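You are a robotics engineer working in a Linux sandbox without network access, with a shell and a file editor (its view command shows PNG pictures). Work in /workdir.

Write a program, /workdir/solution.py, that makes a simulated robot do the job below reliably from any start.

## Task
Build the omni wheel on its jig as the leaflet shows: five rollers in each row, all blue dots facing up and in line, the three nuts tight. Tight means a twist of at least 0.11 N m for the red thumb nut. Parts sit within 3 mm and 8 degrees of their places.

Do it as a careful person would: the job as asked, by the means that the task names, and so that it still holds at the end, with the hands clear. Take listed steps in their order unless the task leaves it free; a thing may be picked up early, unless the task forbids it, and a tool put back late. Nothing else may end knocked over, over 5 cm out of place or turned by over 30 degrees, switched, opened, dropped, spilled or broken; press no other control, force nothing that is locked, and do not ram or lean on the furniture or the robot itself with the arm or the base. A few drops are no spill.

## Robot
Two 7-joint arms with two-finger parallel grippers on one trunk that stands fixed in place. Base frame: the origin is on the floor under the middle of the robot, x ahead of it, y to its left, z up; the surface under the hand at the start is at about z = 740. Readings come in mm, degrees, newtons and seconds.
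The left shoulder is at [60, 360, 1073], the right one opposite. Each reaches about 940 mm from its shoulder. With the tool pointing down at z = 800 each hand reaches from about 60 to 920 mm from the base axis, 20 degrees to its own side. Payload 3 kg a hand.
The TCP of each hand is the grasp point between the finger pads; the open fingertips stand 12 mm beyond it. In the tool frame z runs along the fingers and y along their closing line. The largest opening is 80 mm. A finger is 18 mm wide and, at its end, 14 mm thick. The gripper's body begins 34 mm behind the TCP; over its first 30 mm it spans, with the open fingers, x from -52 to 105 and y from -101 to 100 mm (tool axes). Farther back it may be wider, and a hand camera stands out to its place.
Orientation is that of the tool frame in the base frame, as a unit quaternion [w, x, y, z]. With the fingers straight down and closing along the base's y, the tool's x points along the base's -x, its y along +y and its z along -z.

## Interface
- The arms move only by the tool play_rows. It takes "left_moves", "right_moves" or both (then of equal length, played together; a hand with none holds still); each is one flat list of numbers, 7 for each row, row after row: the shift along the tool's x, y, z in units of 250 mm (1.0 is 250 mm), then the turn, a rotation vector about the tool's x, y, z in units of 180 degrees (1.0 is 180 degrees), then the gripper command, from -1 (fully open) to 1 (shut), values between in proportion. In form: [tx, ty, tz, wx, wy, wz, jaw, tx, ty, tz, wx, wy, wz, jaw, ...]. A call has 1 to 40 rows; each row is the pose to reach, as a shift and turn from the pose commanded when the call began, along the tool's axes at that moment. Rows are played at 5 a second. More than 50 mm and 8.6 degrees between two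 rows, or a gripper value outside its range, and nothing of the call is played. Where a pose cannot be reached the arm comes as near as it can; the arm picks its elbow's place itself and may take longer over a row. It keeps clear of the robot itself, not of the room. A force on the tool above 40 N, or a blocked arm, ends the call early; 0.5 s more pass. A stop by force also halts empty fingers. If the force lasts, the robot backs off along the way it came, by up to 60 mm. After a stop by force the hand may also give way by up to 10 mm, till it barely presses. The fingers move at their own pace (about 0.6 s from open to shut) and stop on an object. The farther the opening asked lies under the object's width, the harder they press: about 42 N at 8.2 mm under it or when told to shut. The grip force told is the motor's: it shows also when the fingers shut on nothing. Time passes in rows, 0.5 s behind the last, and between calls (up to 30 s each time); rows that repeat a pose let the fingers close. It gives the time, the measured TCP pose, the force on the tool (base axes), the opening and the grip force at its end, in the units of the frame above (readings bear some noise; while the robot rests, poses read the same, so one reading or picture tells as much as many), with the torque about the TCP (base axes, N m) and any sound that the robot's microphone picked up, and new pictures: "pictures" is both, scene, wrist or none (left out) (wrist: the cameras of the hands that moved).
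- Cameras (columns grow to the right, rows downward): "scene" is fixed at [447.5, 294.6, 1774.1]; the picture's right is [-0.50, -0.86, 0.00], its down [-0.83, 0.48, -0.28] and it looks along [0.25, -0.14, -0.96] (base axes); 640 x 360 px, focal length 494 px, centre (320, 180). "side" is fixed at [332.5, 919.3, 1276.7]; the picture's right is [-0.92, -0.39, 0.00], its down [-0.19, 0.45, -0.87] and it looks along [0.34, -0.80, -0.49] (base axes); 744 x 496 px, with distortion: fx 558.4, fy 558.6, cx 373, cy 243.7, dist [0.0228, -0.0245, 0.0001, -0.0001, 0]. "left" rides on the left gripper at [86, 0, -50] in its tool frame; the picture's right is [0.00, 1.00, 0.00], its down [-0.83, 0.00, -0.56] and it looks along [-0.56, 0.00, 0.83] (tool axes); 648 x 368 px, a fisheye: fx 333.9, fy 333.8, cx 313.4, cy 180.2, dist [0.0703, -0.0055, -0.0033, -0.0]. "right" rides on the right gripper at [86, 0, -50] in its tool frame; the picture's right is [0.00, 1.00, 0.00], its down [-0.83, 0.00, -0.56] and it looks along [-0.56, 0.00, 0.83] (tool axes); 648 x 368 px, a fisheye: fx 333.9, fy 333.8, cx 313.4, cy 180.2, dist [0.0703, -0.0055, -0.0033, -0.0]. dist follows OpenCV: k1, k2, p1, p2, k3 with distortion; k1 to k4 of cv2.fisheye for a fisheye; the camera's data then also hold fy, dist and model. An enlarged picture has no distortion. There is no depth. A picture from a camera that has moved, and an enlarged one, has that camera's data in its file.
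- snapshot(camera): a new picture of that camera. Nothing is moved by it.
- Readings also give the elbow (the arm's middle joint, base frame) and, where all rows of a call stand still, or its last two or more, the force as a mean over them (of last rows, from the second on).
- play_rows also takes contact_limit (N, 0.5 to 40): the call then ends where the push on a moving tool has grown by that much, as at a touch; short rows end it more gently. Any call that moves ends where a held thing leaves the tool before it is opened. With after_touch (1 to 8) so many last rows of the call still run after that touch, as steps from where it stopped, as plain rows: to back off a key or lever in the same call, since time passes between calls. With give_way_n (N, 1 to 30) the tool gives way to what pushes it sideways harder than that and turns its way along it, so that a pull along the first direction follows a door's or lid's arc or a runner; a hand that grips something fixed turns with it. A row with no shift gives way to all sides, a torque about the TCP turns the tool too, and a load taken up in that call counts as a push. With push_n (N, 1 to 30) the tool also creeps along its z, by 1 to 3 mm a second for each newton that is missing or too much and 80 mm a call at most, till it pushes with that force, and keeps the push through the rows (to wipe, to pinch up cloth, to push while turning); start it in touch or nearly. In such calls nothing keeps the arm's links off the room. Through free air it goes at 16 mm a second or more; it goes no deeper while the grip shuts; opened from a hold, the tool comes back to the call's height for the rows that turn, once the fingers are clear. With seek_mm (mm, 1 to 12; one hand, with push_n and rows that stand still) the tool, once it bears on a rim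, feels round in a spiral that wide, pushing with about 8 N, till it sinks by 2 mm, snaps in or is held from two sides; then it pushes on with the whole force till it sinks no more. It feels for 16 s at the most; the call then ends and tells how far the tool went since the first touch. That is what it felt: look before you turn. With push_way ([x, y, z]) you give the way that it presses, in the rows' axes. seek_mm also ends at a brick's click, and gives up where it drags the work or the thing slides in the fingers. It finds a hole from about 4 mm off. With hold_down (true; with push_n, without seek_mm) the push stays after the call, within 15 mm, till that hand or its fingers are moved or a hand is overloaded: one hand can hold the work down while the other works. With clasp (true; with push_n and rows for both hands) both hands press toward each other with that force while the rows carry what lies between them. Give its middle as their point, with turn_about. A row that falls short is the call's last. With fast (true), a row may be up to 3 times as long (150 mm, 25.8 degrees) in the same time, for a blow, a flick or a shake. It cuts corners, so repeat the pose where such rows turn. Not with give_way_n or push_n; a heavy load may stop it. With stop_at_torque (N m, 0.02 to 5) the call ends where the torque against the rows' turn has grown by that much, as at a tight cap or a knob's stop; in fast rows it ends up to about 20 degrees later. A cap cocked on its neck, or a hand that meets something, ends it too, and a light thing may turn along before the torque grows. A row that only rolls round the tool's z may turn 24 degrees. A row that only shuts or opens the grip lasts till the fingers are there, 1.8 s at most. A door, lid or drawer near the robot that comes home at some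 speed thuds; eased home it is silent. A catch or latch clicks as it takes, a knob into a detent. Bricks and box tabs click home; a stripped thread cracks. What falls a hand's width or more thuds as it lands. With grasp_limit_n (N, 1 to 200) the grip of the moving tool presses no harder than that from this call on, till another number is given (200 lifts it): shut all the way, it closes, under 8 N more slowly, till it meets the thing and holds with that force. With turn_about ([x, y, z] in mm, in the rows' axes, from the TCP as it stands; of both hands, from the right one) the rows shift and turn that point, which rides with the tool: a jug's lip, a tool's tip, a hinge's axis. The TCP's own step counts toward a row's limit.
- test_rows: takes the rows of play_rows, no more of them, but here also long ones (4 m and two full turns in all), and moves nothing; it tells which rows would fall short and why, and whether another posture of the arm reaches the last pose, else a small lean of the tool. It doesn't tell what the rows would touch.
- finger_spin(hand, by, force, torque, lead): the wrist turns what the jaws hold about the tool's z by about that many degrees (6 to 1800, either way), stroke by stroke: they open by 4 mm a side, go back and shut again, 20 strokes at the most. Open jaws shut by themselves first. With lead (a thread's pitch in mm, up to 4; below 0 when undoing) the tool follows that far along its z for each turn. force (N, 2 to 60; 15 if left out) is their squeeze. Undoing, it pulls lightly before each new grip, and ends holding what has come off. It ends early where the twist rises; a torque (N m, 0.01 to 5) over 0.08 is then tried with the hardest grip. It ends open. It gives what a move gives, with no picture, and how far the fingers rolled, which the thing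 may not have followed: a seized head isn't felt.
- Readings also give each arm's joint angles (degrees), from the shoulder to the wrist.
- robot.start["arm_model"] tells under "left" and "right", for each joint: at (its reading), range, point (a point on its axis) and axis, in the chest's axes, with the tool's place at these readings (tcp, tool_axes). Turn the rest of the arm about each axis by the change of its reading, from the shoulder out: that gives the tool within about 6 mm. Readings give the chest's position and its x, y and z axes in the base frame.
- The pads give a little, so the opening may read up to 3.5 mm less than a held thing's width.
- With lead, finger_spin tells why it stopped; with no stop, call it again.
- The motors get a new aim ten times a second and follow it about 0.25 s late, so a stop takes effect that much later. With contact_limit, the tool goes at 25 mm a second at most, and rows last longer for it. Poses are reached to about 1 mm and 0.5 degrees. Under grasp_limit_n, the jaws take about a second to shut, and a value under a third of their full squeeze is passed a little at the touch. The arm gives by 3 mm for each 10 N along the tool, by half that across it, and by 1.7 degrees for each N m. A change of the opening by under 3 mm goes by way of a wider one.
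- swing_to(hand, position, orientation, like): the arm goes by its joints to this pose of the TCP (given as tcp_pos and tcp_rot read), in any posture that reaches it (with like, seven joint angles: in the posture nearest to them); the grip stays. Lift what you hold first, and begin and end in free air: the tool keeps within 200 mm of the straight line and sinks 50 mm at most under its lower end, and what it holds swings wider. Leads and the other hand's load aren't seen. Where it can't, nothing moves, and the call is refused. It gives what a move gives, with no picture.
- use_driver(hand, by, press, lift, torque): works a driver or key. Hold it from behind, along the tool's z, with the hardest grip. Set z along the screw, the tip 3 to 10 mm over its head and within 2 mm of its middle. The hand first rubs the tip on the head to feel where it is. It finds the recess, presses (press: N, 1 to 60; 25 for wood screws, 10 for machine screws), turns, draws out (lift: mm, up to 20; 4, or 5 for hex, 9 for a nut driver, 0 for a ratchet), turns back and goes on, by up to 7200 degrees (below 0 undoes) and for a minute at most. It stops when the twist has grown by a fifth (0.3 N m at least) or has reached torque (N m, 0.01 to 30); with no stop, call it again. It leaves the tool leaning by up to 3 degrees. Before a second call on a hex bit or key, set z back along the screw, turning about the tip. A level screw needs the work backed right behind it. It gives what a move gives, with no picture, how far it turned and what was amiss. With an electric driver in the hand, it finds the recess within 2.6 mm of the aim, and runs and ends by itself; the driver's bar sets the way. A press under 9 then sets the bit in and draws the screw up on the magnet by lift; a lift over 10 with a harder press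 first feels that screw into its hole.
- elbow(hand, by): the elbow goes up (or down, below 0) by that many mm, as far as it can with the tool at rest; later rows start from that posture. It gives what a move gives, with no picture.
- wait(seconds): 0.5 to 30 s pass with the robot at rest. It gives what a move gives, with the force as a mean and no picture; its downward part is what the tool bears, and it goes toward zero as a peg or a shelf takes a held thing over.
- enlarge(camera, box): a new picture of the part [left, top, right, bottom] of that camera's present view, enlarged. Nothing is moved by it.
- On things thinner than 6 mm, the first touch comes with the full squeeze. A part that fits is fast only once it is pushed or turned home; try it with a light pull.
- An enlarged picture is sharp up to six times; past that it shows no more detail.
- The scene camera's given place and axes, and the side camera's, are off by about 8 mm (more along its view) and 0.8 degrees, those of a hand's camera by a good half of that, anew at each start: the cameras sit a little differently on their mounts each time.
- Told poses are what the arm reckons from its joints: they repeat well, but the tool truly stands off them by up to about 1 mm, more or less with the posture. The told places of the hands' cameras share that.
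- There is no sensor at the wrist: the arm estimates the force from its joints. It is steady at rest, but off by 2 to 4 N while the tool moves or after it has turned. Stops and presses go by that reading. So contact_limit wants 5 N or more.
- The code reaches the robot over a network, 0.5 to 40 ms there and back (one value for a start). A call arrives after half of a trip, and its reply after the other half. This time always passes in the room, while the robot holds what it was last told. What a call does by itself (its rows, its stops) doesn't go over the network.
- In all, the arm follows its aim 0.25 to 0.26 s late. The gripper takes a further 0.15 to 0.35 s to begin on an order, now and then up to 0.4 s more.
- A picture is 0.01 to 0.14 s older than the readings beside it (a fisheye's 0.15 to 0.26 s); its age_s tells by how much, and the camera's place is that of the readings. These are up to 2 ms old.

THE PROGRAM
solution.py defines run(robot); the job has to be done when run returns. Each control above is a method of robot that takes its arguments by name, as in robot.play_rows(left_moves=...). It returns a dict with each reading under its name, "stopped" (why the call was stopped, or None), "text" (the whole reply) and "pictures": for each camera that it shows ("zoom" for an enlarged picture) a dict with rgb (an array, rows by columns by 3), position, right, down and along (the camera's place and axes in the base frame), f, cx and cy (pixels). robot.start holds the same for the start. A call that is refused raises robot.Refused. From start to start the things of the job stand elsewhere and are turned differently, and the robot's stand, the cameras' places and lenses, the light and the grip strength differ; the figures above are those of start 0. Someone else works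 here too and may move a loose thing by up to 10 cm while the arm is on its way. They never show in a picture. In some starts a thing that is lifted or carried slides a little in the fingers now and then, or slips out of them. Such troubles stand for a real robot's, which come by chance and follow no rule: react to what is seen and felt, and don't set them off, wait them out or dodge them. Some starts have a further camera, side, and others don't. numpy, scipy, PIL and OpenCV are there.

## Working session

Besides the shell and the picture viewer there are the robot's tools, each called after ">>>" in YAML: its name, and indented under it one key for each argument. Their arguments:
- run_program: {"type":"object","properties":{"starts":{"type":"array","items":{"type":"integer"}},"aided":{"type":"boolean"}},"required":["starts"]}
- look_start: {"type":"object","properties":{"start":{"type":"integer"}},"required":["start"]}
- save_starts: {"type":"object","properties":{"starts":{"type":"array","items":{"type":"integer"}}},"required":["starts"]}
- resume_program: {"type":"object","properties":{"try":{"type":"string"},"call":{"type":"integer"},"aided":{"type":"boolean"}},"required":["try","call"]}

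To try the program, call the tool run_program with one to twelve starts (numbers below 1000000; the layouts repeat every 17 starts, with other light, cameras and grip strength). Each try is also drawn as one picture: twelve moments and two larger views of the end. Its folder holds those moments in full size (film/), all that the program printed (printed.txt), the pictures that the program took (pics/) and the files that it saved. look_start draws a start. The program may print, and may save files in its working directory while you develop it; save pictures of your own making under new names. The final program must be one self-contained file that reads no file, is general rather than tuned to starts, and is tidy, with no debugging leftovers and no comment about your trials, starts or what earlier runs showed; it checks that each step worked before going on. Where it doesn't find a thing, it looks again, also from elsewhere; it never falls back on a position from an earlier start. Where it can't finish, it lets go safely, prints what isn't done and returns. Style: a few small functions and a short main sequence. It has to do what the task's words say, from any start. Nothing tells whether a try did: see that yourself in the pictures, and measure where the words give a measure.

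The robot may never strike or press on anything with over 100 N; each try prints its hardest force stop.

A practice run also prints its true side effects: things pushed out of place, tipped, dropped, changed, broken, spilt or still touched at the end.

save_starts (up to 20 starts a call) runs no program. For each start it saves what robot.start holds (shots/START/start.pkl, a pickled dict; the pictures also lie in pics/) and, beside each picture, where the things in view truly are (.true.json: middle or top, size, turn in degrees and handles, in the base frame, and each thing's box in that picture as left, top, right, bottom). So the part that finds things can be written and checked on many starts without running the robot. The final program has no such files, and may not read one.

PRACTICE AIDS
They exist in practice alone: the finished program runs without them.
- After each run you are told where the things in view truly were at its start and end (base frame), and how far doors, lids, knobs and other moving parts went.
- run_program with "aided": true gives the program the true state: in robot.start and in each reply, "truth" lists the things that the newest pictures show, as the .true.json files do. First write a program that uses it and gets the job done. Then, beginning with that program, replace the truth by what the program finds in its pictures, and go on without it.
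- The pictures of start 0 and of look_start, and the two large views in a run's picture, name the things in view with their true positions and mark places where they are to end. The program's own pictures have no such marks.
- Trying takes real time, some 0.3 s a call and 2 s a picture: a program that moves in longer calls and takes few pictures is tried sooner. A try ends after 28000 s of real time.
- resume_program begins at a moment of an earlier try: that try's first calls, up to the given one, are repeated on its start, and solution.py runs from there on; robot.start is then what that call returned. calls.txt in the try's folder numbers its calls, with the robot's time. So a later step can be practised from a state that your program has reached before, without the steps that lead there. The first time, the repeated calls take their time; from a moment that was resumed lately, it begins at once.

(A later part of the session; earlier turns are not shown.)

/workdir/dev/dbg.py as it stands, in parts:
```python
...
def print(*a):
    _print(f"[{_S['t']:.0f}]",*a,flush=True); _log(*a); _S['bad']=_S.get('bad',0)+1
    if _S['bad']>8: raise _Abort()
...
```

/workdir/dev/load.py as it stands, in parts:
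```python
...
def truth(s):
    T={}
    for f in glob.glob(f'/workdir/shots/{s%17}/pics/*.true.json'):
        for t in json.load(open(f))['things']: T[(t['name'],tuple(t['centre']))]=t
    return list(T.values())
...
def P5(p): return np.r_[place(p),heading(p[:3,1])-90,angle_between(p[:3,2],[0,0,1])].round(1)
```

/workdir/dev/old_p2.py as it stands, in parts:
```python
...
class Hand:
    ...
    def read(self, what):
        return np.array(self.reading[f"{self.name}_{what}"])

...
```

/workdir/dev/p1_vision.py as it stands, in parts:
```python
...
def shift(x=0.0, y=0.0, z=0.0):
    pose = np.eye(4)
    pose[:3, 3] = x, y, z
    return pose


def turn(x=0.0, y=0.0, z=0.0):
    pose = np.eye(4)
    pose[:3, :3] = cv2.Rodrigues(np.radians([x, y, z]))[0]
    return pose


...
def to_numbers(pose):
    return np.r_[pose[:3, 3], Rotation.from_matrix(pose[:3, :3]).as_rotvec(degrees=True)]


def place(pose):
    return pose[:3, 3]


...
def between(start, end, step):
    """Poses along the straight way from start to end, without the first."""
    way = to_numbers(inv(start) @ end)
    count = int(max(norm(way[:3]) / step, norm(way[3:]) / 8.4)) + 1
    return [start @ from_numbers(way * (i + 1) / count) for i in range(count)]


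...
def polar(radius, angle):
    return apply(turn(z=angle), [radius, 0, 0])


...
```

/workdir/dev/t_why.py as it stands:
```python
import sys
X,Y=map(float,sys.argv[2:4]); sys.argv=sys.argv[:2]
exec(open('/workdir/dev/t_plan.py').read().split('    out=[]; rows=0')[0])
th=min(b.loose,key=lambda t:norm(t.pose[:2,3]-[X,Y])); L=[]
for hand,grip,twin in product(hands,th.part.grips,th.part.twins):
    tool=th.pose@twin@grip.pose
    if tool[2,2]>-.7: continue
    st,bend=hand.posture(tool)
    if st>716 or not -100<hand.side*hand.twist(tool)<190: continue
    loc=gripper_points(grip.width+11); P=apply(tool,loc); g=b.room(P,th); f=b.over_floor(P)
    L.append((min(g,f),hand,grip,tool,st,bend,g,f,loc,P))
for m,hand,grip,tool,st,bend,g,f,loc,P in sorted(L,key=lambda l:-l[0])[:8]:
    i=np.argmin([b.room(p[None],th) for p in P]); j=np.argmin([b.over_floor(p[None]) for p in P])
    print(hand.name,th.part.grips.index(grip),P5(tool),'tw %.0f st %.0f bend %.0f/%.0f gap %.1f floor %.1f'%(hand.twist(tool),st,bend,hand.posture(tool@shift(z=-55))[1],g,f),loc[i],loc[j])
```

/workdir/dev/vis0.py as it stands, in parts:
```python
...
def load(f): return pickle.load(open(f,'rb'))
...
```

View /tmp/a.png

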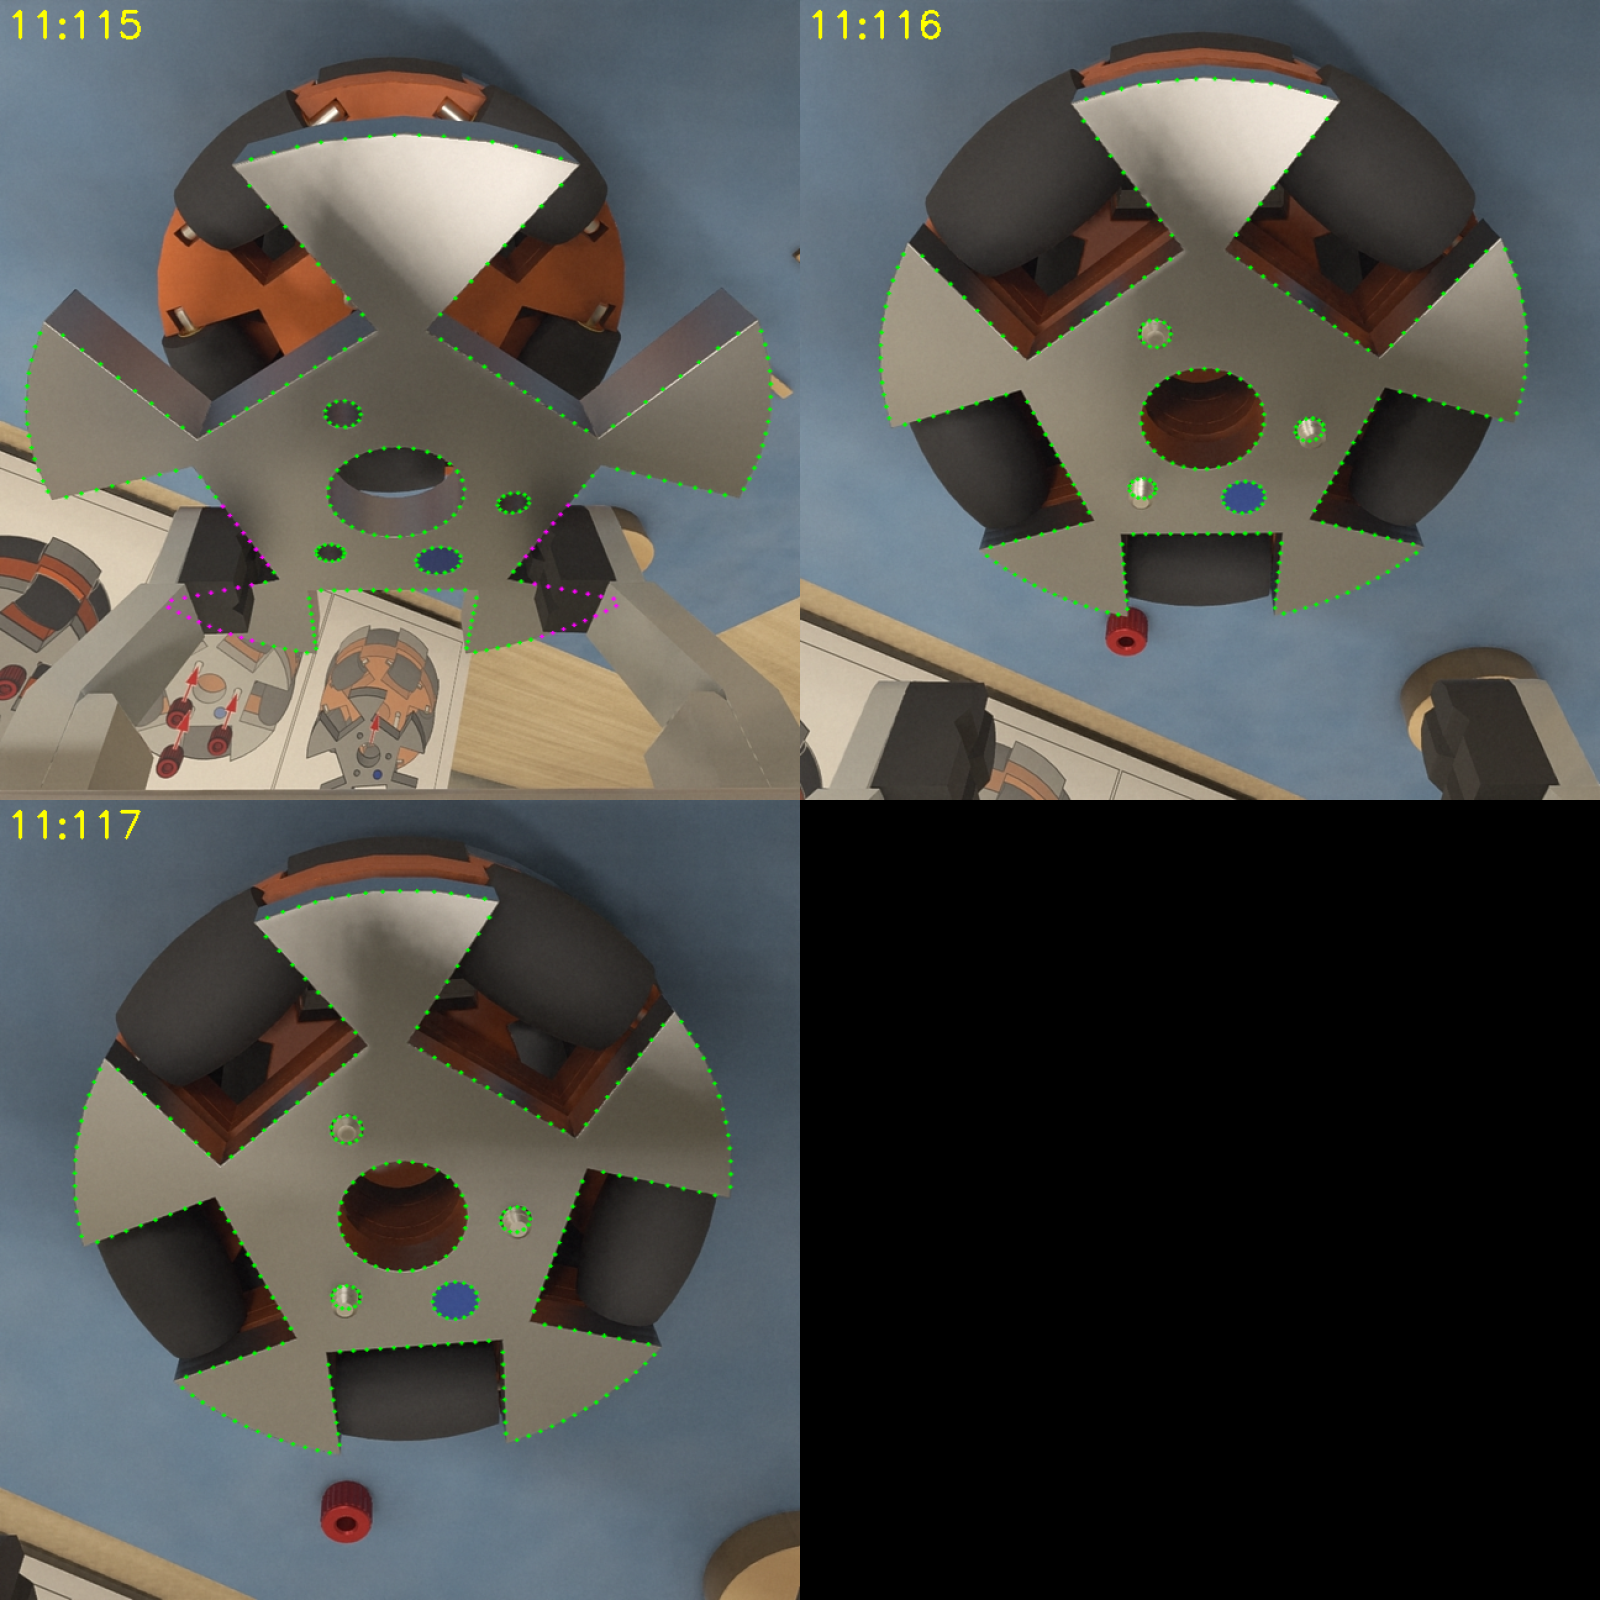

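```bash
cd /workdir; awk '$2>488 && $2<504' runs/012_start11/calls.txt; python3 - <<'E'
import pickle,numpy as np
np.set_printoptions(suppress=True,precision=2)
s=pickle.load(open('/workdir/runs/012_start11/step11.state','rb')); print(s['hub']); print({k:v['offset'][:3,3] for k,v in s['hands'].items()})
print(pickle.load(open('/workdir/runs/012_start11/v116.pkl','rb'))['tool'])
E
sed -n '/STEP roller/,/^\[2[4-9][0-9]/p' runs/012_start3/log.txt | cut -c1-200 | grep -v -E "wheel|lined|load" | head -60
```

```text
346 488.9 s play_rows
347 492.1 s play_rows
348 492.1 s enlarge
349 494.1 s play_rows
350 495.1 s play_rows
351 496.8 s play_rows
352 498.3 s play_rows
353 499.9 s play_rows
354 499.9 s enlarge
355 501.8 s play_rows
356 501.8 s enlarge
357 502.0 s snapshot
[[  1.    -0.01  -0.   674.85]
 [  0.01   1.    -0.    28.91]
 [  0.     0.     1.   778.84]
 [  0.     0.     0.     1.  ]]
{'right': array([0.  , 0.  , 0.88]), 'left': array([ 1.88, -0.35,  0.01])}
[[ -0.8   -0.6   -0.01 689.7 ]
 [ -0.6    0.8   -0.    40.8 ]
 [  0.01   0.    -1.   878.48]
 [  0.     0.     0.     1.  ]]
[81|106] STEP roller
[81|106] PICK nut [651.9  65.3 753.7  -0.    0.8]
[86|110]   swing right 5.3s [ 0.3  -0.6   0.42  0.23  0.23 -0.23] [-10.5, -43.8, -1.2, 166.6, -1.3, 57.3, -10.9] []
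[91|114]    rec v40 nut [652.  65. 754.] -> nut [652.6  62.  753.3  -0.    0.5] 0.96
[97|120] PICKED nut left grip 13 w 13.6 [645.4  66.2 794.5 -30.  169.5] J [15.0, 39.6, 11.1, 109.6, -15.7, 21.7, 6.9]
[105|129]    rec v41 nut [447.  25. 746.] -> nut [445.7  24.2 746.7  -0.    1. ] 0.96
[105|129] PUT [438.4  32.6 809.8 -40.9 170. ]
[105|129] PICK nut [804.5 -54.6 753.7  -0.    0.8]
[109|132]   swing left 2.2s [ 0.53  0.47  0.1   0.23 -0.11 -0.  ] [-11.2, -44.1, -0.4, 166.7, -0.1, 57.3, -11.4] []
[114|137]    rec v42 nut [804. -55. 754.] -> nut [805.3 -56.7 754.   -0.    0.2] 0.97
[120|142] PICKED nut right grip 13 w 13.6 [797.9 -56.7 794.5  -0.  169.8] J [17.2, 63.2, 8.9, 63.2, -16.4, 45.3, 31.3]
[130|154]    rec v43 nut [417. 100. 746.] -> nut [417.1  98.8 745.4   0.    0.4] 0.96
[130|154] PUT [410.   90.8 809.8  52.2 170. ]
[130|154] PICK roller [728.9 -67.7 759.4  81.2   0.5]
[134|158]    rec v44 roller [729. -68. 759.] -> roller [728.9 -69.8 759.8  81.    0.1] 0.91
[140|164] PICKED roller right grip 0 w 33.0 [728.9 -69.5 807.2  81.  179.9] J [2.3, 55.9, 28.5, 79.2, -30.0, 52.1, -42.6]
[152|179] FITTED roller 3 right twist 6 [-0.06 -0.27 -0.19 -0.22 -0.07  0.23] F [1.3, -0.5, 2.4]
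[155|186]   SEAT 3 True v47 0.74 [ 0.55  0.33  0.23 -0.01 -0.02 -0.13]
[155|186] PICK roller [ 588.7 -106.3  759.4 -192.     0.1]
[160|190]   swing right 3.2s [ 0.1   0.1  -0.48  0.   -0.23  0.  ] [-11.5, -44.1, -0.2, 166.8, -0.1, 57.1, -11.6] []
[164|195]    rec v48 roller [ 589. -106.  759.] -> roller [ 585.1 -108.4  759.4 -192.1    0.3] 0.92
[170|201] PICKED roller left grip 0 w 33.0 [ 585.1 -108.6  807.2  -12.1  179.7] J [26.4, 49.2, 18.9, 87.2, -20.0, 47.2, 40.8]
[184|217] FITTED roller 1 left twist 94 [ 0.2  -0.54 -0.03 -0.27  0.37 -0.08] F [0.8, -1.3, 2.2]
[187|221]   SEAT 1 True v51 0.97 [-0.78 -0.64  0.72 -0.03  0.08  0.05]
[187|221] PICK roller [521.3  39.6 751.4   0.8   0.4]
[190|225]    rec v52 roller [521.  40. 751.] -> roller [521.5  35.7 750.9   0.8   0.3] 0.88
[197|230] PICKED roller left grip 0 w 33.0 [521.2  35.4 799.2   0.8 179.7] J [16.5, 30.9, 17.6, 122.5, -18.6, 29.4, 49.0]
[211|250] FITTED roller 0 left twist 25 [ 0.45 -0.06 -1.    0.01 -0.11 -0.37] F [0.4, 0.6, 2.9]
[215|255]   SEAT 0 True v55 0.93 [-0.03 -0.01  0.41  0.11  0.04  0.26]
[215|255] PICK roller [559.5 170.2 759.4   4.6   0.2]
[218|259]    rec v56 roller [560. 170. 759.] -> None
[218|259] Trying again: the roller is no longer there.
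[220|262]    rec v58 roller [463. 167. 755.] -> roller [463.3 165.8 751.6   1.    0.2] 0.97
[220|262] SURVEY missing [0, 0, 0, 0] n 12
[220|262] PICK roller [ 602.8 -178.4  759.4   10.5    0.7]
[223|264]   swing left 3.1s [-0.17  0.27 -0.2  -0.11 -0.23 -0.11] [-10.9, -44.2, -0.5, 166.7, -0.5, 57.2, -10.9] []
[226|267]    rec v59 roller [ 603. -178.  759.] -> roller [ 599.2 -182.5  759.    10.4    0.1] 0.86
[233|273] PICKED roller right grip 0 w 33.0 [ 599.  -182.5  807.2   10.4  179.9] J [6.4, 29.1, 11.2, 122.8, -10.9, 29.1, 15.1]
[318|422] STEP roller
[318|422] PICK roller [763.5 345.6 759.4  71.6   0.1]
[324|429]    rec v77 roller [763. 346. 759.] -> roller [764.8 346.9 760.1  71.5   0.1] 0.91
[330|438] PICKED roller left grip 0 w 33.1 [764.9 347.4 807.2  71.5 179.9] J [19.8, 50.0, -22.8, 87.2, 23.7, 47.7, 59.8]
[343|464] FITTED roller 6 left twist 60 [-0.29 -0.76 -0.5   0.19  0.18 -0.41] F [-0.6, 0.5, 3.0]
[346|476]   SEAT 6 True v80 0.93 [-0.06 -0.24  0.44  0.13  0.02 -0.03]
[346|476] PICK roller [ 477.6  -79.5  751.4 -204.     0.4]
[350|481]    rec v81 roller [478. -79. 751.] -> roller [ 477.6  -81.8  751.6 -203.9    0.4] 0.86
[356|487] PICKED roller left grip 0 w 33.0 [477.6 -82.1 799.2 -23.9 179.6] J [49.8, 34.6, -2.9, 113.2, 2.4, 32.3, 21.5]
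[370|513] FITTED roller 10 left twist -8 [ 0.02  0.3   0.16 -0.17  0.18  0.4 ] F [-0.7, 0.2, 0.1]
[373|522]   SEAT 10 True v84 0.84 [-0.27  0.97  0.27  0.34  0.03 -0.41]
[373|522] PICK roller [659.5 347.5 759.4  81.    0.3]
[378|528]    rec v85 roller [659. 347. 759.] -> roller [660.3 349.5 759.7  80.9   0.1] 0.94
[384|539] PICKED roller left grip 0 w 33.1 [660.3 349.8 807.2  80.9 179.9] J [26.6, 35.8, -25.2, 114.7, 26.2, 34.8, 64.6]
[395|558] FITTED roller 8 left twist 29 [-0.04 -0.17 -0.44  0.01 -0.22 -0.16] F [-1.2, 0.0, 0.5]
[398|567]   SEAT 8 True v88 0.98 [-0.18 -0.47  0.41 -0.18 -0.08  0.13]
[398|568] PICK roller [463.3 165.8 751.4   1.    0.2]
[401|572]    rec v89 roller [463. 166. 751.] -> roller [463.2 164.6 751.3   1.1   0.3] 0.88
[407|580] PICKED roller left grip 0 w 33.0 [463.2 164.3 799.2   1.1 179.7] J [37.6, 17.6, -9.7, 145.9, 9.9, 17.1, 20.1]
[416|598] FITTED roller 7 left twist -48 [-0.15 -0.   -0.51  0.31 -0.36 -0.03] F [-1.3, 0.3, 3.1]
[420|612]   SEAT 7 True v92 0.98 [ 0.2  -0.45  0.82 -0.24 -0.13  0.36]
[420|612] Trying again: no roller is within reach.
```

```bash
cd /workdir/dev; cat > x5.py <<'E'

np.set_printoptions(suppress=True,linewidth=200,precision=2)
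def run(robot):
    S=dict(r=robot.start); n='right'
    def pose():
        r=S['r']; p=shift(*r[n+'_tcp_pos']); p[:3,:3]=Rotation.from_quat(np.roll(r[n+'_tcp_rot'],-1)).as_matrix(); return p
    S['aim']=p0=pose(); hub=shift(674.85,28.91,778)
    def extra(r): return [l[:90] for l in r['text'].split('\n') if l.strip() and not l.startswith(('left_','right_','chest','t:','left joints','right joints','stops so far','truth'))]
    log=lambda *a:print(*a,flush=True)
    def things():
        T=robot.snapshot(camera=n)['truth']
        return [(t['name'].split()[1],t['centre'],t['yaw'],t['tilt']) for t in T if norm(np.array(t['centre'])[:2]-place(hub)[:2])<25]
    def play(P,op,**k):
        a=S['aim']; rows=[[*to_numbers(inv(a)@q)/np.repeat([250,180],3),1-op/40] for q in P]
        r=S['r']=robot.play_rows(right_moves=np.ravel(rows).tolist(),**k); S['aim']=pose() if r['stopped'] else P[-1]; return r
    def st(): r=S['r']; return 'w %s g %s F %s T %s e %s'%(r[n+'_gripper_width'],r[n+'_gripper_force'],r[n+'_force'],r[n+'_torque'],to_numbers(inv(S['aim'])@pose()))
    log(things(),st())
    play([p0]*3,57.5); log(things(),st())
    for a in (2,-2,3.5,-3.5,5,-5,0):
        g=hub@turn(z=a)@inv(hub)@p0
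        r=play(between(S['aim'],g,1)+[g],57.5); log(a,things(),st(),extra(r))
    for a in range(0,360,90):
        g=shift(*polar(2.5,a))@p0
        r=play(between(S['aim'],g,1)+[g],57.5); log('xy',a,things(),st(),extra(r))
E
cat p1_vision.py x5.py > ../solution.py; python3 -m py_compile ../solution.py
```

```text
(no output)
```

>>> resume_program:
  try: "012_start11"
  call: 352
  aided: true

```text
start 11: the program ran to its end; ended at 516 s after 25 calls; force stops 0; side effects: wj omni cover is still touched; wj roller3 is still touched; picture: runs/016_start11/film.png
truly, at the start (base frame, mm): orange middle plate middle [747.0, 220.0, 774.0], turned -90.0 degrees; silver side plate middle [748.0, -160.0, 767.0], turned -90.0 degrees; black roller middle [614.0, 139.0, 759.0], turned -70.0 degrees; black roller middle [506.0, 369.0, 759.0], turned -36.0 degrees; black roller middle [522.0, 71.0, 759.0], turned -60.0 degrees; black roller middle [701.0, 336.0, 759.0], turned 80.0 degrees; black roller middle [474.0, 187.0, 751.0], turned 10.0 degrees; black roller middle [814.0, -32.0, 759.0], turned -24.0 degrees; black roller middle [516.0, -225.0, 759.0], turned 58.0 degrees; black roller middle [626.0, -257.0, 759.0], turned 77.0 degrees; black roller middle [615.0, -104.0, 759.0], turned -34.0 degrees; black roller middle [464.0, -90.0, 751.0], turned 69.0 degrees; red thumb nut middle [700.0, 85.0, 753.0], turned 38.0 degrees; red thumb nut middle [472.0, 232.0, 745.0], turned 111.0 degrees; red thumb nut middle [793.0, 87.0, 753.0], turned 120.0 degrees; silver wheel hub middle [674.0, 30.0, 791.0], turned -90.0 degrees
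truly, at the end (base frame, mm): orange middle plate middle [674.0, 30.0, 790.0], turned -90.0 degrees; silver side plate middle [676.0, 30.0, 807.0], turned -90.0 degrees; black roller middle [633.0, 59.0, 776.0], turned -126.0 degrees; black roller middle [659.0, -18.0, 799.0], turned 162.0 degrees; black roller middle [726.0, 31.0, 776.0], turned -90.0 degrees; black roller middle [716.0, 0.0, 799.0], turned 54.0 degrees; black roller middle [691.0, -18.0, 776.0], turned 18.0 degrees; black roller middle [658.0, 79.0, 799.0], turned 18.0 degrees; black roller middle [715.0, 60.0, 799.0], turned 126.0 degrees; black roller middle [624.0, 30.0, 799.0], turned 90.0 degrees; black roller middle [634.0, 0.0, 776.0], turned -54.0 degrees; black roller middle [690.0, 79.0, 776.0], turned 162.0 degrees; red thumb nut middle [454.0, 0.0, 745.0], turned 25.0 degrees; red thumb nut middle [472.0, 232.0, 745.0], turned 111.0 degrees; red thumb nut middle [793.0, 87.0, 753.0], turned 120.0 degrees; silver wheel hub middle [673.0, 30.0, 791.0], turned -90.0 degrees
0, 30.0, 810.0], -89.0, 3), ('wheel', [674.0, 30.0, 791.0], -89.0, 0)] w 57.8 g 0.3 F [1.4, -0.8, -1.0] T [0.22, 0.17, 0.07] e [-0.06 -0.45 -0.1  -0.01 -0.    0.08] []
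-2 [('middle', [675.0, 30.0, 790.0], -89.0, 0), ('side', [676.0, 30.0, 810.0], -89.0, 3), ('wheel', [674.0, 30.0, 791.0], -89.0, 0)] w 58.0 g 0.2 F [0.2, -0.4, 0.0] T [0.08, -0.03, -0.03] e [ 0.02  0.17  0.1   0.01  0.   -0.08] []
3.5 [('middle', [675.0, 30.0, 790.0], -89.0, 0), ('side', [677.0, 30.0, 807.0], -88.0, 0), ('wheel', [674.0, 30.0, 791.0], -89.0, 0)] w 58.0 g 0.5 F [-2.0, -2.7, -2.4] T [0.16, -0.17, 0.07] e [ 0.01 -0.1   0.1  -0.05  0.1   0.09] []
-3.5 [('middle', [675.0, 30.0, 790.0], -89.0, 0), ('side', [677.0, 31.0, 807.0], -90.0, 0), ('wheel', [674.0, 30.0, 791.0], -89.0, 0)] w 58.0 g 0.4 F [-1.8, 1.4, 0.1] T [-0.27, -0.19, 0.19] e [ 0.32  0.25 -0.1   0.01  0.   -0.13] []
5 [('middle', [675.0, 30.0, 790.0], -89.0, 0), ('side', [677.0, 30.0, 807.0], -88.0, 0), ('wheel', [674.0, 30.0, 791.0], -89.0, 0)] w 58.0 g 0.5 F [-1.3, -2.2, 0.3] T [-0.01, 0.06, -0.08] e [ 0.44 -0.34  0.1   0.05  0.14  0.51] []
-5 [('middle', [675.0, 30.0, 790.0], -90.0, 0), ('side', [677.0, 31.0, 807.0], -91.0, 0), ('wheel', [674.0, 30.0, 791.0], -90.0, 0)] w 58.0 g 0.3 F [-3.7, 0.9, -1.0] T [-0.12, -0.21, 0.0] e [ 0.6  -0.05  0.   -0.02  0.11  0.15] []
0 [('middle', [675.0, 30.0, 790.0], -90.0, 0), ('side', [677.0, 30.0, 807.0], -90.0, 0), ('wheel', [674.0, 30.0, 791.0], -90.0, 0)] w 58.0 g 0.4 F [-0.2, 0.3, -2.9] T [0.08, -0.02, -0.04] e [ 0.14 -0.52 -0.2  -0.04  0.11  0.11] []
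xy 0 [('middle', [675.0, 30.0, 790.0], -90.0, 0), ('side', [677.0, 30.0, 807.0], -90.0, 0), ('wheel', [674.0, 30.0, 791.0], -90.0, 0)] w 58.0 g 0.4 F [-2.0, -0.4, -1.3] T [-0.08, -0.23, -0.02] e [ 0.26  0.32 -0.3  -0.   -0.    0.25] []
xy 90 [('middle', [675.0, 30.0, 790.0], -90.0, 0), ('side', [676.0, 31.0, 807.0], -90.0, 0), ('wheel', [674.0, 30.0, 791.0], -90.0, 0)] w 58.0 g 1.4 F [-1.3, -3.7, -0.5] T [0.02, -0.39, -0.16] e [ 0.04 -0.72 -0.    0.11  0.04  0.25] []
xy 180 [('middle', [675.0, 30.0, 790.0], -90.0, 0), ('side', [677.0, 30.0, 807.0], -90.0, 0), ('wheel', [674.0, 31.0, 791.0], -90.0, 0)] w 72.0 g 0.0 F [-2.1, -1.6, -0.1] T [0.17, -0.03, 0.1] e [ 0.56 -0.08  0.    0.04 -0.11 -0.11] []
xy 270 [('middle', [674.0, 30.0, 790.0], -90.0, 0), ('side', [676.0, 30.0, 807.0], -90.0, 0), ('wheel', [673.0, 30.0, 791.0], -90.0, 0)] w 58.5 g 1.8 F [-2.8, 3.7, 0.1] T [-0.02, -0.2, -0.06] e [-0.34  1.12 -0.1  -0.22 -0.07  0.11] []
```

```bash
cd /workdir; cat runs/016_start11/printed.txt | cut -c1-300
```

```text
[('middle', [675.0, 30.0, 790.0], -89.0, 0), ('side', [677.0, 30.0, 810.0], -89.0, 3), ('wheel', [674.0, 30.0, 791.0], -89.0, 0)] w 64.8 g 0.1 F [0.1, 0.3, 0.3] T [-0.04, -0.06, 0.0] e [ 0. -0.  0. -0.  0. -0.]
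[('middle', [675.0, 30.0, 790.0], -89.0, 0), ('side', [677.0, 30.0, 810.0], -89.0, 3), ('wheel', [674.0, 30.0, 791.0], -89.0, 0)] w 57.8 g 0.1 F [0.1, 0.1, -0.1] T [-0.01, -0.09, 0.03] e [ 0. -0.  0. -0.  0. -0.]
2 [('middle', [675.0, 30.0, 790.0], -89.0, 0), ('side', [677.0, 30.0, 810.0], -89.0, 3), ('wheel', [674.0, 30.0, 791.0], -89.0, 0)] w 57.8 g 0.3 F [1.4, -0.8, -1.0] T [0.22, 0.17, 0.07] e [-0.06 -0.45 -0.1  -0.01 -0.    0.08] []
-2 [('middle', [675.0, 30.0, 790.0], -89.0, 0), ('side', [676.0, 30.0, 810.0], -89.0, 3), ('wheel', [674.0, 30.0, 791.0], -89.0, 0)] w 58.0 g 0.2 F [0.2, -0.4, 0.0] T [0.08, -0.03, -0.03] e [ 0.02  0.17  0.1   0.01  0.   -0.08] []
3.5 [('middle', [675.0, 30.0, 790.0], -89.0, 0), ('side', [677.0, 30.0, 807.0], -88.0, 0), ('wheel', [674.0, 30.0, 791.0], -89.0, 0)] w 58.0 g 0.5 F [-2.0, -2.7, -2.4] T [0.16, -0.17, 0.07] e [ 0.01 -0.1   0.1  -0.05  0.1   0.09] []
-3.5 [('middle', [675.0, 30.0, 790.0], -89.0, 0), ('side', [677.0, 31.0, 807.0], -90.0, 0), ('wheel', [674.0, 30.0, 791.0], -89.0, 0)] w 58.0 g 0.4 F [-1.8, 1.4, 0.1] T [-0.27, -0.19, 0.19] e [ 0.32  0.25 -0.1   0.01  0.   -0.13] []
5 [('middle', [675.0, 30.0, 790.0], -89.0, 0), ('side', [677.0, 30.0, 807.0], -88.0, 0), ('wheel', [674.0, 30.0, 791.0], -89.0, 0)] w 58.0 g 0.5 F [-1.3, -2.2, 0.3] T [-0.01, 0.06, -0.08] e [ 0.44 -0.34  0.1   0.05  0.14  0.51] []
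-5 [('middle', [675.0, 30.0, 790.0], -90.0, 0), ('side', [677.0, 31.0, 807.0], -91.0, 0), ('wheel', [674.0, 30.0, 791.0], -90.0, 0)] w 58.0 g 0.3 F [-3.7, 0.9, -1.0] T [-0.12, -0.21, 0.0] e [ 0.6  -0.05  0.   -0.02  0.11  0.15] []
0 [('middle', [675.0, 30.0, 790.0], -90.0, 0), ('side', [677.0, 30.0, 807.0], -90.0, 0), ('wheel', [674.0, 30.0, 791.0], -90.0, 0)] w 58.0 g 0.4 F [-0.2, 0.3, -2.9] T [0.08, -0.02, -0.04] e [ 0.14 -0.52 -0.2  -0.04  0.11  0.11] []
xy 0 [('middle', [675.0, 30.0, 790.0], -90.0, 0), ('side', [677.0, 30.0, 807.0], -90.0, 0), ('wheel', [674.0, 30.0, 791.0], -90.0, 0)] w 58.0 g 0.4 F [-2.0, -0.4, -1.3] T [-0.08, -0.23, -0.02] e [ 0.26  0.32 -0.3  -0.   -0.    0.25] []
xy 90 [('middle', [675.0, 30.0, 790.0], -90.0, 0), ('side', [676.0, 31.0, 807.0], -90.0, 0), ('wheel', [674.0, 30.0, 791.0], -90.0, 0)] w 58.0 g 1.4 F [-1.3, -3.7, -0.5] T [0.02, -0.39, -0.16] e [ 0.04 -0.72 -0.    0.11  0.04  0.25] []
xy 180 [('middle', [675.0, 30.0, 790.0], -90.0, 0), ('side', [677.0, 30.0, 807.0], -90.0, 0), ('wheel', [674.0, 31.0, 791.0], -90.0, 0)] w 72.0 g 0.0 F [-2.1, -1.6, -0.1] T [0.17, -0.03, 0.1] e [ 0.56 -0.08  0.    0.04 -0.11 -0.11] []
xy 270 [('middle', [674.0, 30.0, 790.0], -90.0, 0), ('side', [676.0, 30.0, 807.0], -90.0, 0), ('wheel', [673.0, 30.0, 791.0], -90.0, 0)] w 58.5 g 1.8 F [-2.8, 3.7, 0.1] T [-0.02, -0.2, -0.06] e [-0.34  1.12 -0.1  -0.22 -0.07  0.11] []
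```

```bash
cd /workdir; ls runs/016_start11/pics | tail -12; tail -12 runs/016_start11/calls.txt; python3 - <<'E'
import glob,cv2,numpy as np
f=sorted(glob.glob('/workdir/runs/016_start11/pics/*.png'))[-4:]
I=[cv2.imread(x) for x in f]; cv2.imwrite('/tmp/a.png',np.vstack([np.hstack(I[:2]),np.hstack(I[2:])]))
E
```

```text
410_right.json
410_right.png
413_right.json
413_right.png
415_right.json
415_right.png
417_right.json
417_right.png
419_right.json
419_right.png
421_right.json
421_right.png
366 507.3 s play_rows
367 507.4 s snapshot
368 508.5 s play_rows
369 508.6 s snapshot
370 509.9 s play_rows
371 509.9 s snapshot
372 511.5 s play_rows
373 511.5 s snapshot
374 513.6 s play_rows
375 513.6 s snapshot
376 515.7 s play_rows
377 515.7 s snapshot
```

View /tmp/a.png

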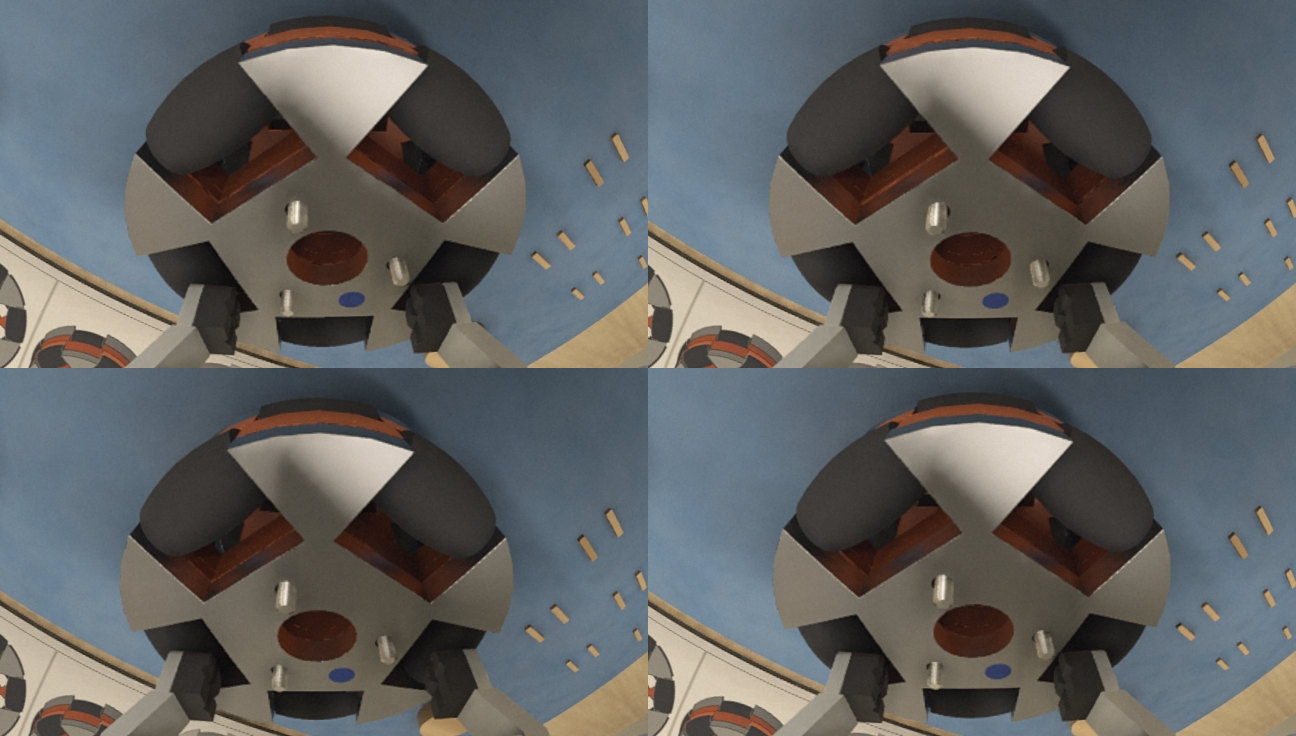

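```bash
cd /workdir/dev; sed -i 's/not -100<hand.side\*hand.twist(tool)<190/not -190<hand.side*hand.twist(tool)<100/' t_why.py; python3 t_why.py 3 843 23; python3 t_why.py 0 493 344; python3 - <<'E'
exec(open('/workdir/dev/load.py').read())
for t in truth(3): print(t['name'],t['centre'],t['yaw'],t['tilt'])
s=pickle.load(open('/workdir/runs/012_start3/step0.state','rb'))
for n,p in s['loose']: print(n,P5(p))
print(s['board'])
E
```

```text
left 0 [840.6  25.7 773.3 -59.  155. ] tw -36 st 711 bend 40/36 gap 5.3 floor 10.4 [ 22. -96. -33.] [ 9.5 22.  12. ]
left 0 [839.9  26.8 772.7 -59.  150. ] tw -36 st 702 bend 32/28 gap 2.4 floor 9.5 [ 22. -96. -33.] [ 9.5 22.  12. ]
right 1 [840.4  17.8 766.4  31.  150. ] tw 5 st 709 bend 25/18 gap 1.6 floor 3.2 [108.  18. -66.] [ 9.5  16.25 12.  ]
right 1 [840.7  17.3 766.3  31.  149.6] tw 5 st 710 bend 26/20 gap 1.1 floor 0.6 [108. -18. -66.] [  9.5  -30.25  12.  ]
left 0 [839.3  27.8 771.9 -59.  145. ] tw -36 st 695 bend 26/22 gap -0.1 floor 8.7 [ 22. -96. -33.] [ 9.5 22.  12. ]
left 3 [840.8  19.7 766.9  31.  157.7] tw 55 st 715 bend 42/37 gap 1.7 floor -0.7 [ 22.  64. -33.] [ 9.5  30.25 12.  ]
left 11 [ 840.8   19.7  766.9 -149.   157.7] tw -125 st 715 bend 42/37 gap 1.7 floor -0.7 [-22. -64. -33.] [ -9.5  -30.25  12.  ]
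right 15 [ 839.6   16.7  765.5 -149.   139.7] tw 185 st 697 bend 9/2 gap -0.8 floor -0.4 [-55. -18. -43.] [-9.5  30.25 12.  ]
left 1 [489.4 344.1 757.2  -2.  160. ] tw 0 st 315 bend -24/-18 gap 169.7 floor 1.7 [ -22. -104.  -33.] [-9.5 26.  12. ]
left 1 [ 496.6  343.9  757.2 -182.   160. ] tw -180 st 435 bend 40/48 gap 46.0 floor 1.3 [  30.  104. -105.] [  9.5 -27.    8. ]
right 2 [ 487.8  344.2  756.4 -182.   150. ] tw 119 st 709 bend 46/45 gap 77.7 floor 1.3 [ 22. 104. -33.] [-9.5 12.  12. ]
left 2 [ 487.8  344.2  756.4 -182.   150. ] tw -180 st 307 bend -42/-39 gap 77.7 floor 1.3 [ 22. 104. -33.] [-9.5 12.  12. ]
left 2 [498.2 343.8 756.4  -2.  150. ] tw 0 st 475 bend 54/62 gap 41.1 floor 1.0 [-22. 104. -33.] [-9.5 12.   3. ]
right 1 [489.3 341.6 756.8  -2.  155.2] tw -61 st 682 bend 26/24 gap 85.1 floor -3.9 [ -22. -104.  -33.] [  9.5 -26.   12. ]
left 1 [ 496.7  346.4  756.8 -182.   155.2] tw -180 st 439 bend 41/49 gap 45.1 floor -3.9 [  30. -104. -105.] [  9.5 -26.   12. ]
left 1 [ 496.5  341.3  756.8 -182.   155.2] tw -180 st 439 bend 41/49 gap 55.3 floor -3.9 [  30.  104. -105.] [ 9.5 26.  12. ]
orange middle plate [797.0, 220.0, 774.0] -90.0 0
silver side plate [798.0, -160.0, 767.0] -90.0 0
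black roller [587.0, -109.0, 759.0] -102.0 0
black roller [559.0, 168.0, 759.0] -85.0 0
black roller [659.0, 346.0, 759.0] -9.0 0
black roller [512.0, 107.0, 751.0] 162.0 0
black roller [763.0, 344.0, 759.0] 162.0 0
black roller [521.0, 36.0, 751.0] -89.0 165
black roller [477.0, -81.0, 751.0] 66.0 0
black roller [728.0, -70.0, 759.0] 171.0 0
black roller [844.0, 20.0, 759.0] -149.0 0
black roller [601.0, -182.0, 759.0] 101.0 0
red thumb nut [804.0, -57.0, 753.0] -137.0 0
red thumb nut [652.0, 62.0, 753.0] 16.0 0
red thumb nut [591.0, -335.0, 745.0] 17.0 0
silver wheel hub [724.0, 30.0, 791.0] -90.0 0
roller [513.2 109.9 751.4  72.3   0.3]
roller [521.3  39.6 751.4   0.8   0.4]
roller [559.5 170.2 759.4   4.6   0.2]
roller [659.5 347.5 759.4  81.    0.3]
roller [763.5 345.6 759.4  71.6   0.1]
nut [651.9  65.3 753.7  -0.    0.8]
middle plate [798.1 221.3 784.8   0.1   0.4]
roller [ 844.2   23.5  759.4 -240.4    0.9]
roller [ 588.7 -106.3  759.4 -192.     0.1]
roller [ 602.8 -178.4  759.4   10.5    0.7]
roller [728.9 -67.7 759.4  81.2   0.5]
nut [804.5 -54.6 753.7  -0.    0.8]
roller [ 477.6  -79.5  751.4 -204.     0.4]
nut [ 591.6 -334.4  745.7   -0.     0.9]
side plate [ 798.  -159.7  770.7    0.     0. ]
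[[  1.    -0.     0.   726.02]
 [  0.     1.     0.    30.39]
 [  0.     0.     1.   740.  ]
 [  0.     0.     0.     1.  ]]
```

```bash
cd /workdir/dev; (python3 t_plan.py 0 1 2 3 4 5 6 7 8 > /tmp/p1.txt &  python3 t_plan.py 9 10 11 12 13 14 15 16 > /tmp/p2.txt; wait); cat /tmp/p1.txt /tmp/p2.txt | sed 's/\[twist\]//g'
```

```text
0 Ln(700,38)>(366,0) Ln(703,230)>(396,125) Lr/5 Lr Lr Rr Rr Lm Lr Lr Lr Lr Lr Rs Ln Ln STUCK[array([493. , 344. , 747.3,  -2. ,  90. ])] rows 508 3s
1 Ln(644,114)>(456,-75) Lr/20!17 Lr/10 Lr Lr Rr Lm Lr Lr Rr Lr Rr Rs Rng8/20(828,-2)>(456,75) Ln Rn Ln rows 499 3s
2 Ln(749,90)>(426,25) Rn(750,-27)>(366,0) Lrg4/15(824,19)>(356,-100) Lr Lr Rr Lr Rr Lm Lr Lr Rr Rr Rr Rs Ln Ln Ln rows 578 4s
3 Rng13/10(804,-57)>(446,50) Ln(652,62)>(416,-25) Rrg1/30!12(844,20)>(406,125) Rr Lr Lr Lr Rr Lm Lr Lr Lr Lr Lr Rs Ln Rn Rn rows 581 4s
4 Rn(717,-168)>(426,-50) Rr Rr/20 Rr Rr Rr Lm Lr Rr Rr Lr Lr Rs Rn Rn Rn rows 490 3s
5 Lr/15 Rr Rr/15!18 Rr Lr Lm Lr Rr Lr Rr Lr Rs Rn Ln Ln rows 463 3s
6 Rn(594,6)>(456,25) Ln(580,102)>(426,100) Lr/15!5 Lr Lr Rr/35 Lr Lm Lr Lr Lr Lr Rr Rs Rn Ln Ln rows 484 3s
7 Ln(631,135)>(456,0) Lr/5 Rr/5 Rr Lr Lr Lm Lr Rr Lr Lr Rr Rs Ln Rn Ln rows 448 3s
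8 Ln(759,139)>(456,0) Lr/5 Lr/5 Lr Lr/20 Lr Lm Lr Lr Lr Rr Lr Rs Ln Ln Ln rows 479 3s
9 Rrg7(784,-217)>(416,0) Rr Rr Rr Rr/30 Rr Rm Rr Rr Rr Lr Rr Rs Rn Rn Rn rows 502 3s
10 Rr Rr Lr Rr Rr Lm Rr Rr Rr Rr Lr Rs Ln Rn Ln rows 444 2s
11 Lng32/20!16(700,85)>(456,0) Rrg5/14(814,-32)>(416,75) Lr/25 Rr Rr Rr Lr Lm Rr Lr Lr Rr Lr Rs Ln Ln Ln rows 528 7s
12 Rr Rr Rr Lr Lr Lm Rr Rr Rr Lr Lr Rs Ln Rn Rn rows 435 2s
13 Rr Rrg11/21(817,-9)>(446,-50) Rr/5 Lr Rr Rr Lm Rr Lr Rr Lr Rr Rs Ln Rn Rng19(495,-365)>(456,0) Rn rows 522 3s
14 Rn(617,-24)>(456,0) Lrg7(763,172)>(446,75) Lr/20 Lr Rr Lr Lr Lm Lr Lr Rr Rr Lr Rs Rng13/10(786,-23)>(456,75) Ln Ln Rn rows 549 3s
15 Rr Rr Rr Rr Lr Lm Rr Lr Rr Rr Lr Rs Lng8/20(821,51)>(456,-100) Rn Ln Rn rows 482 3s
16 Rr Lr Rr Rr Lr Lm Rr Rr Lr Lr Lr Rs Rng13/10(812,-71)>(456,75) Rn Rn Rn rows 474 3s
```

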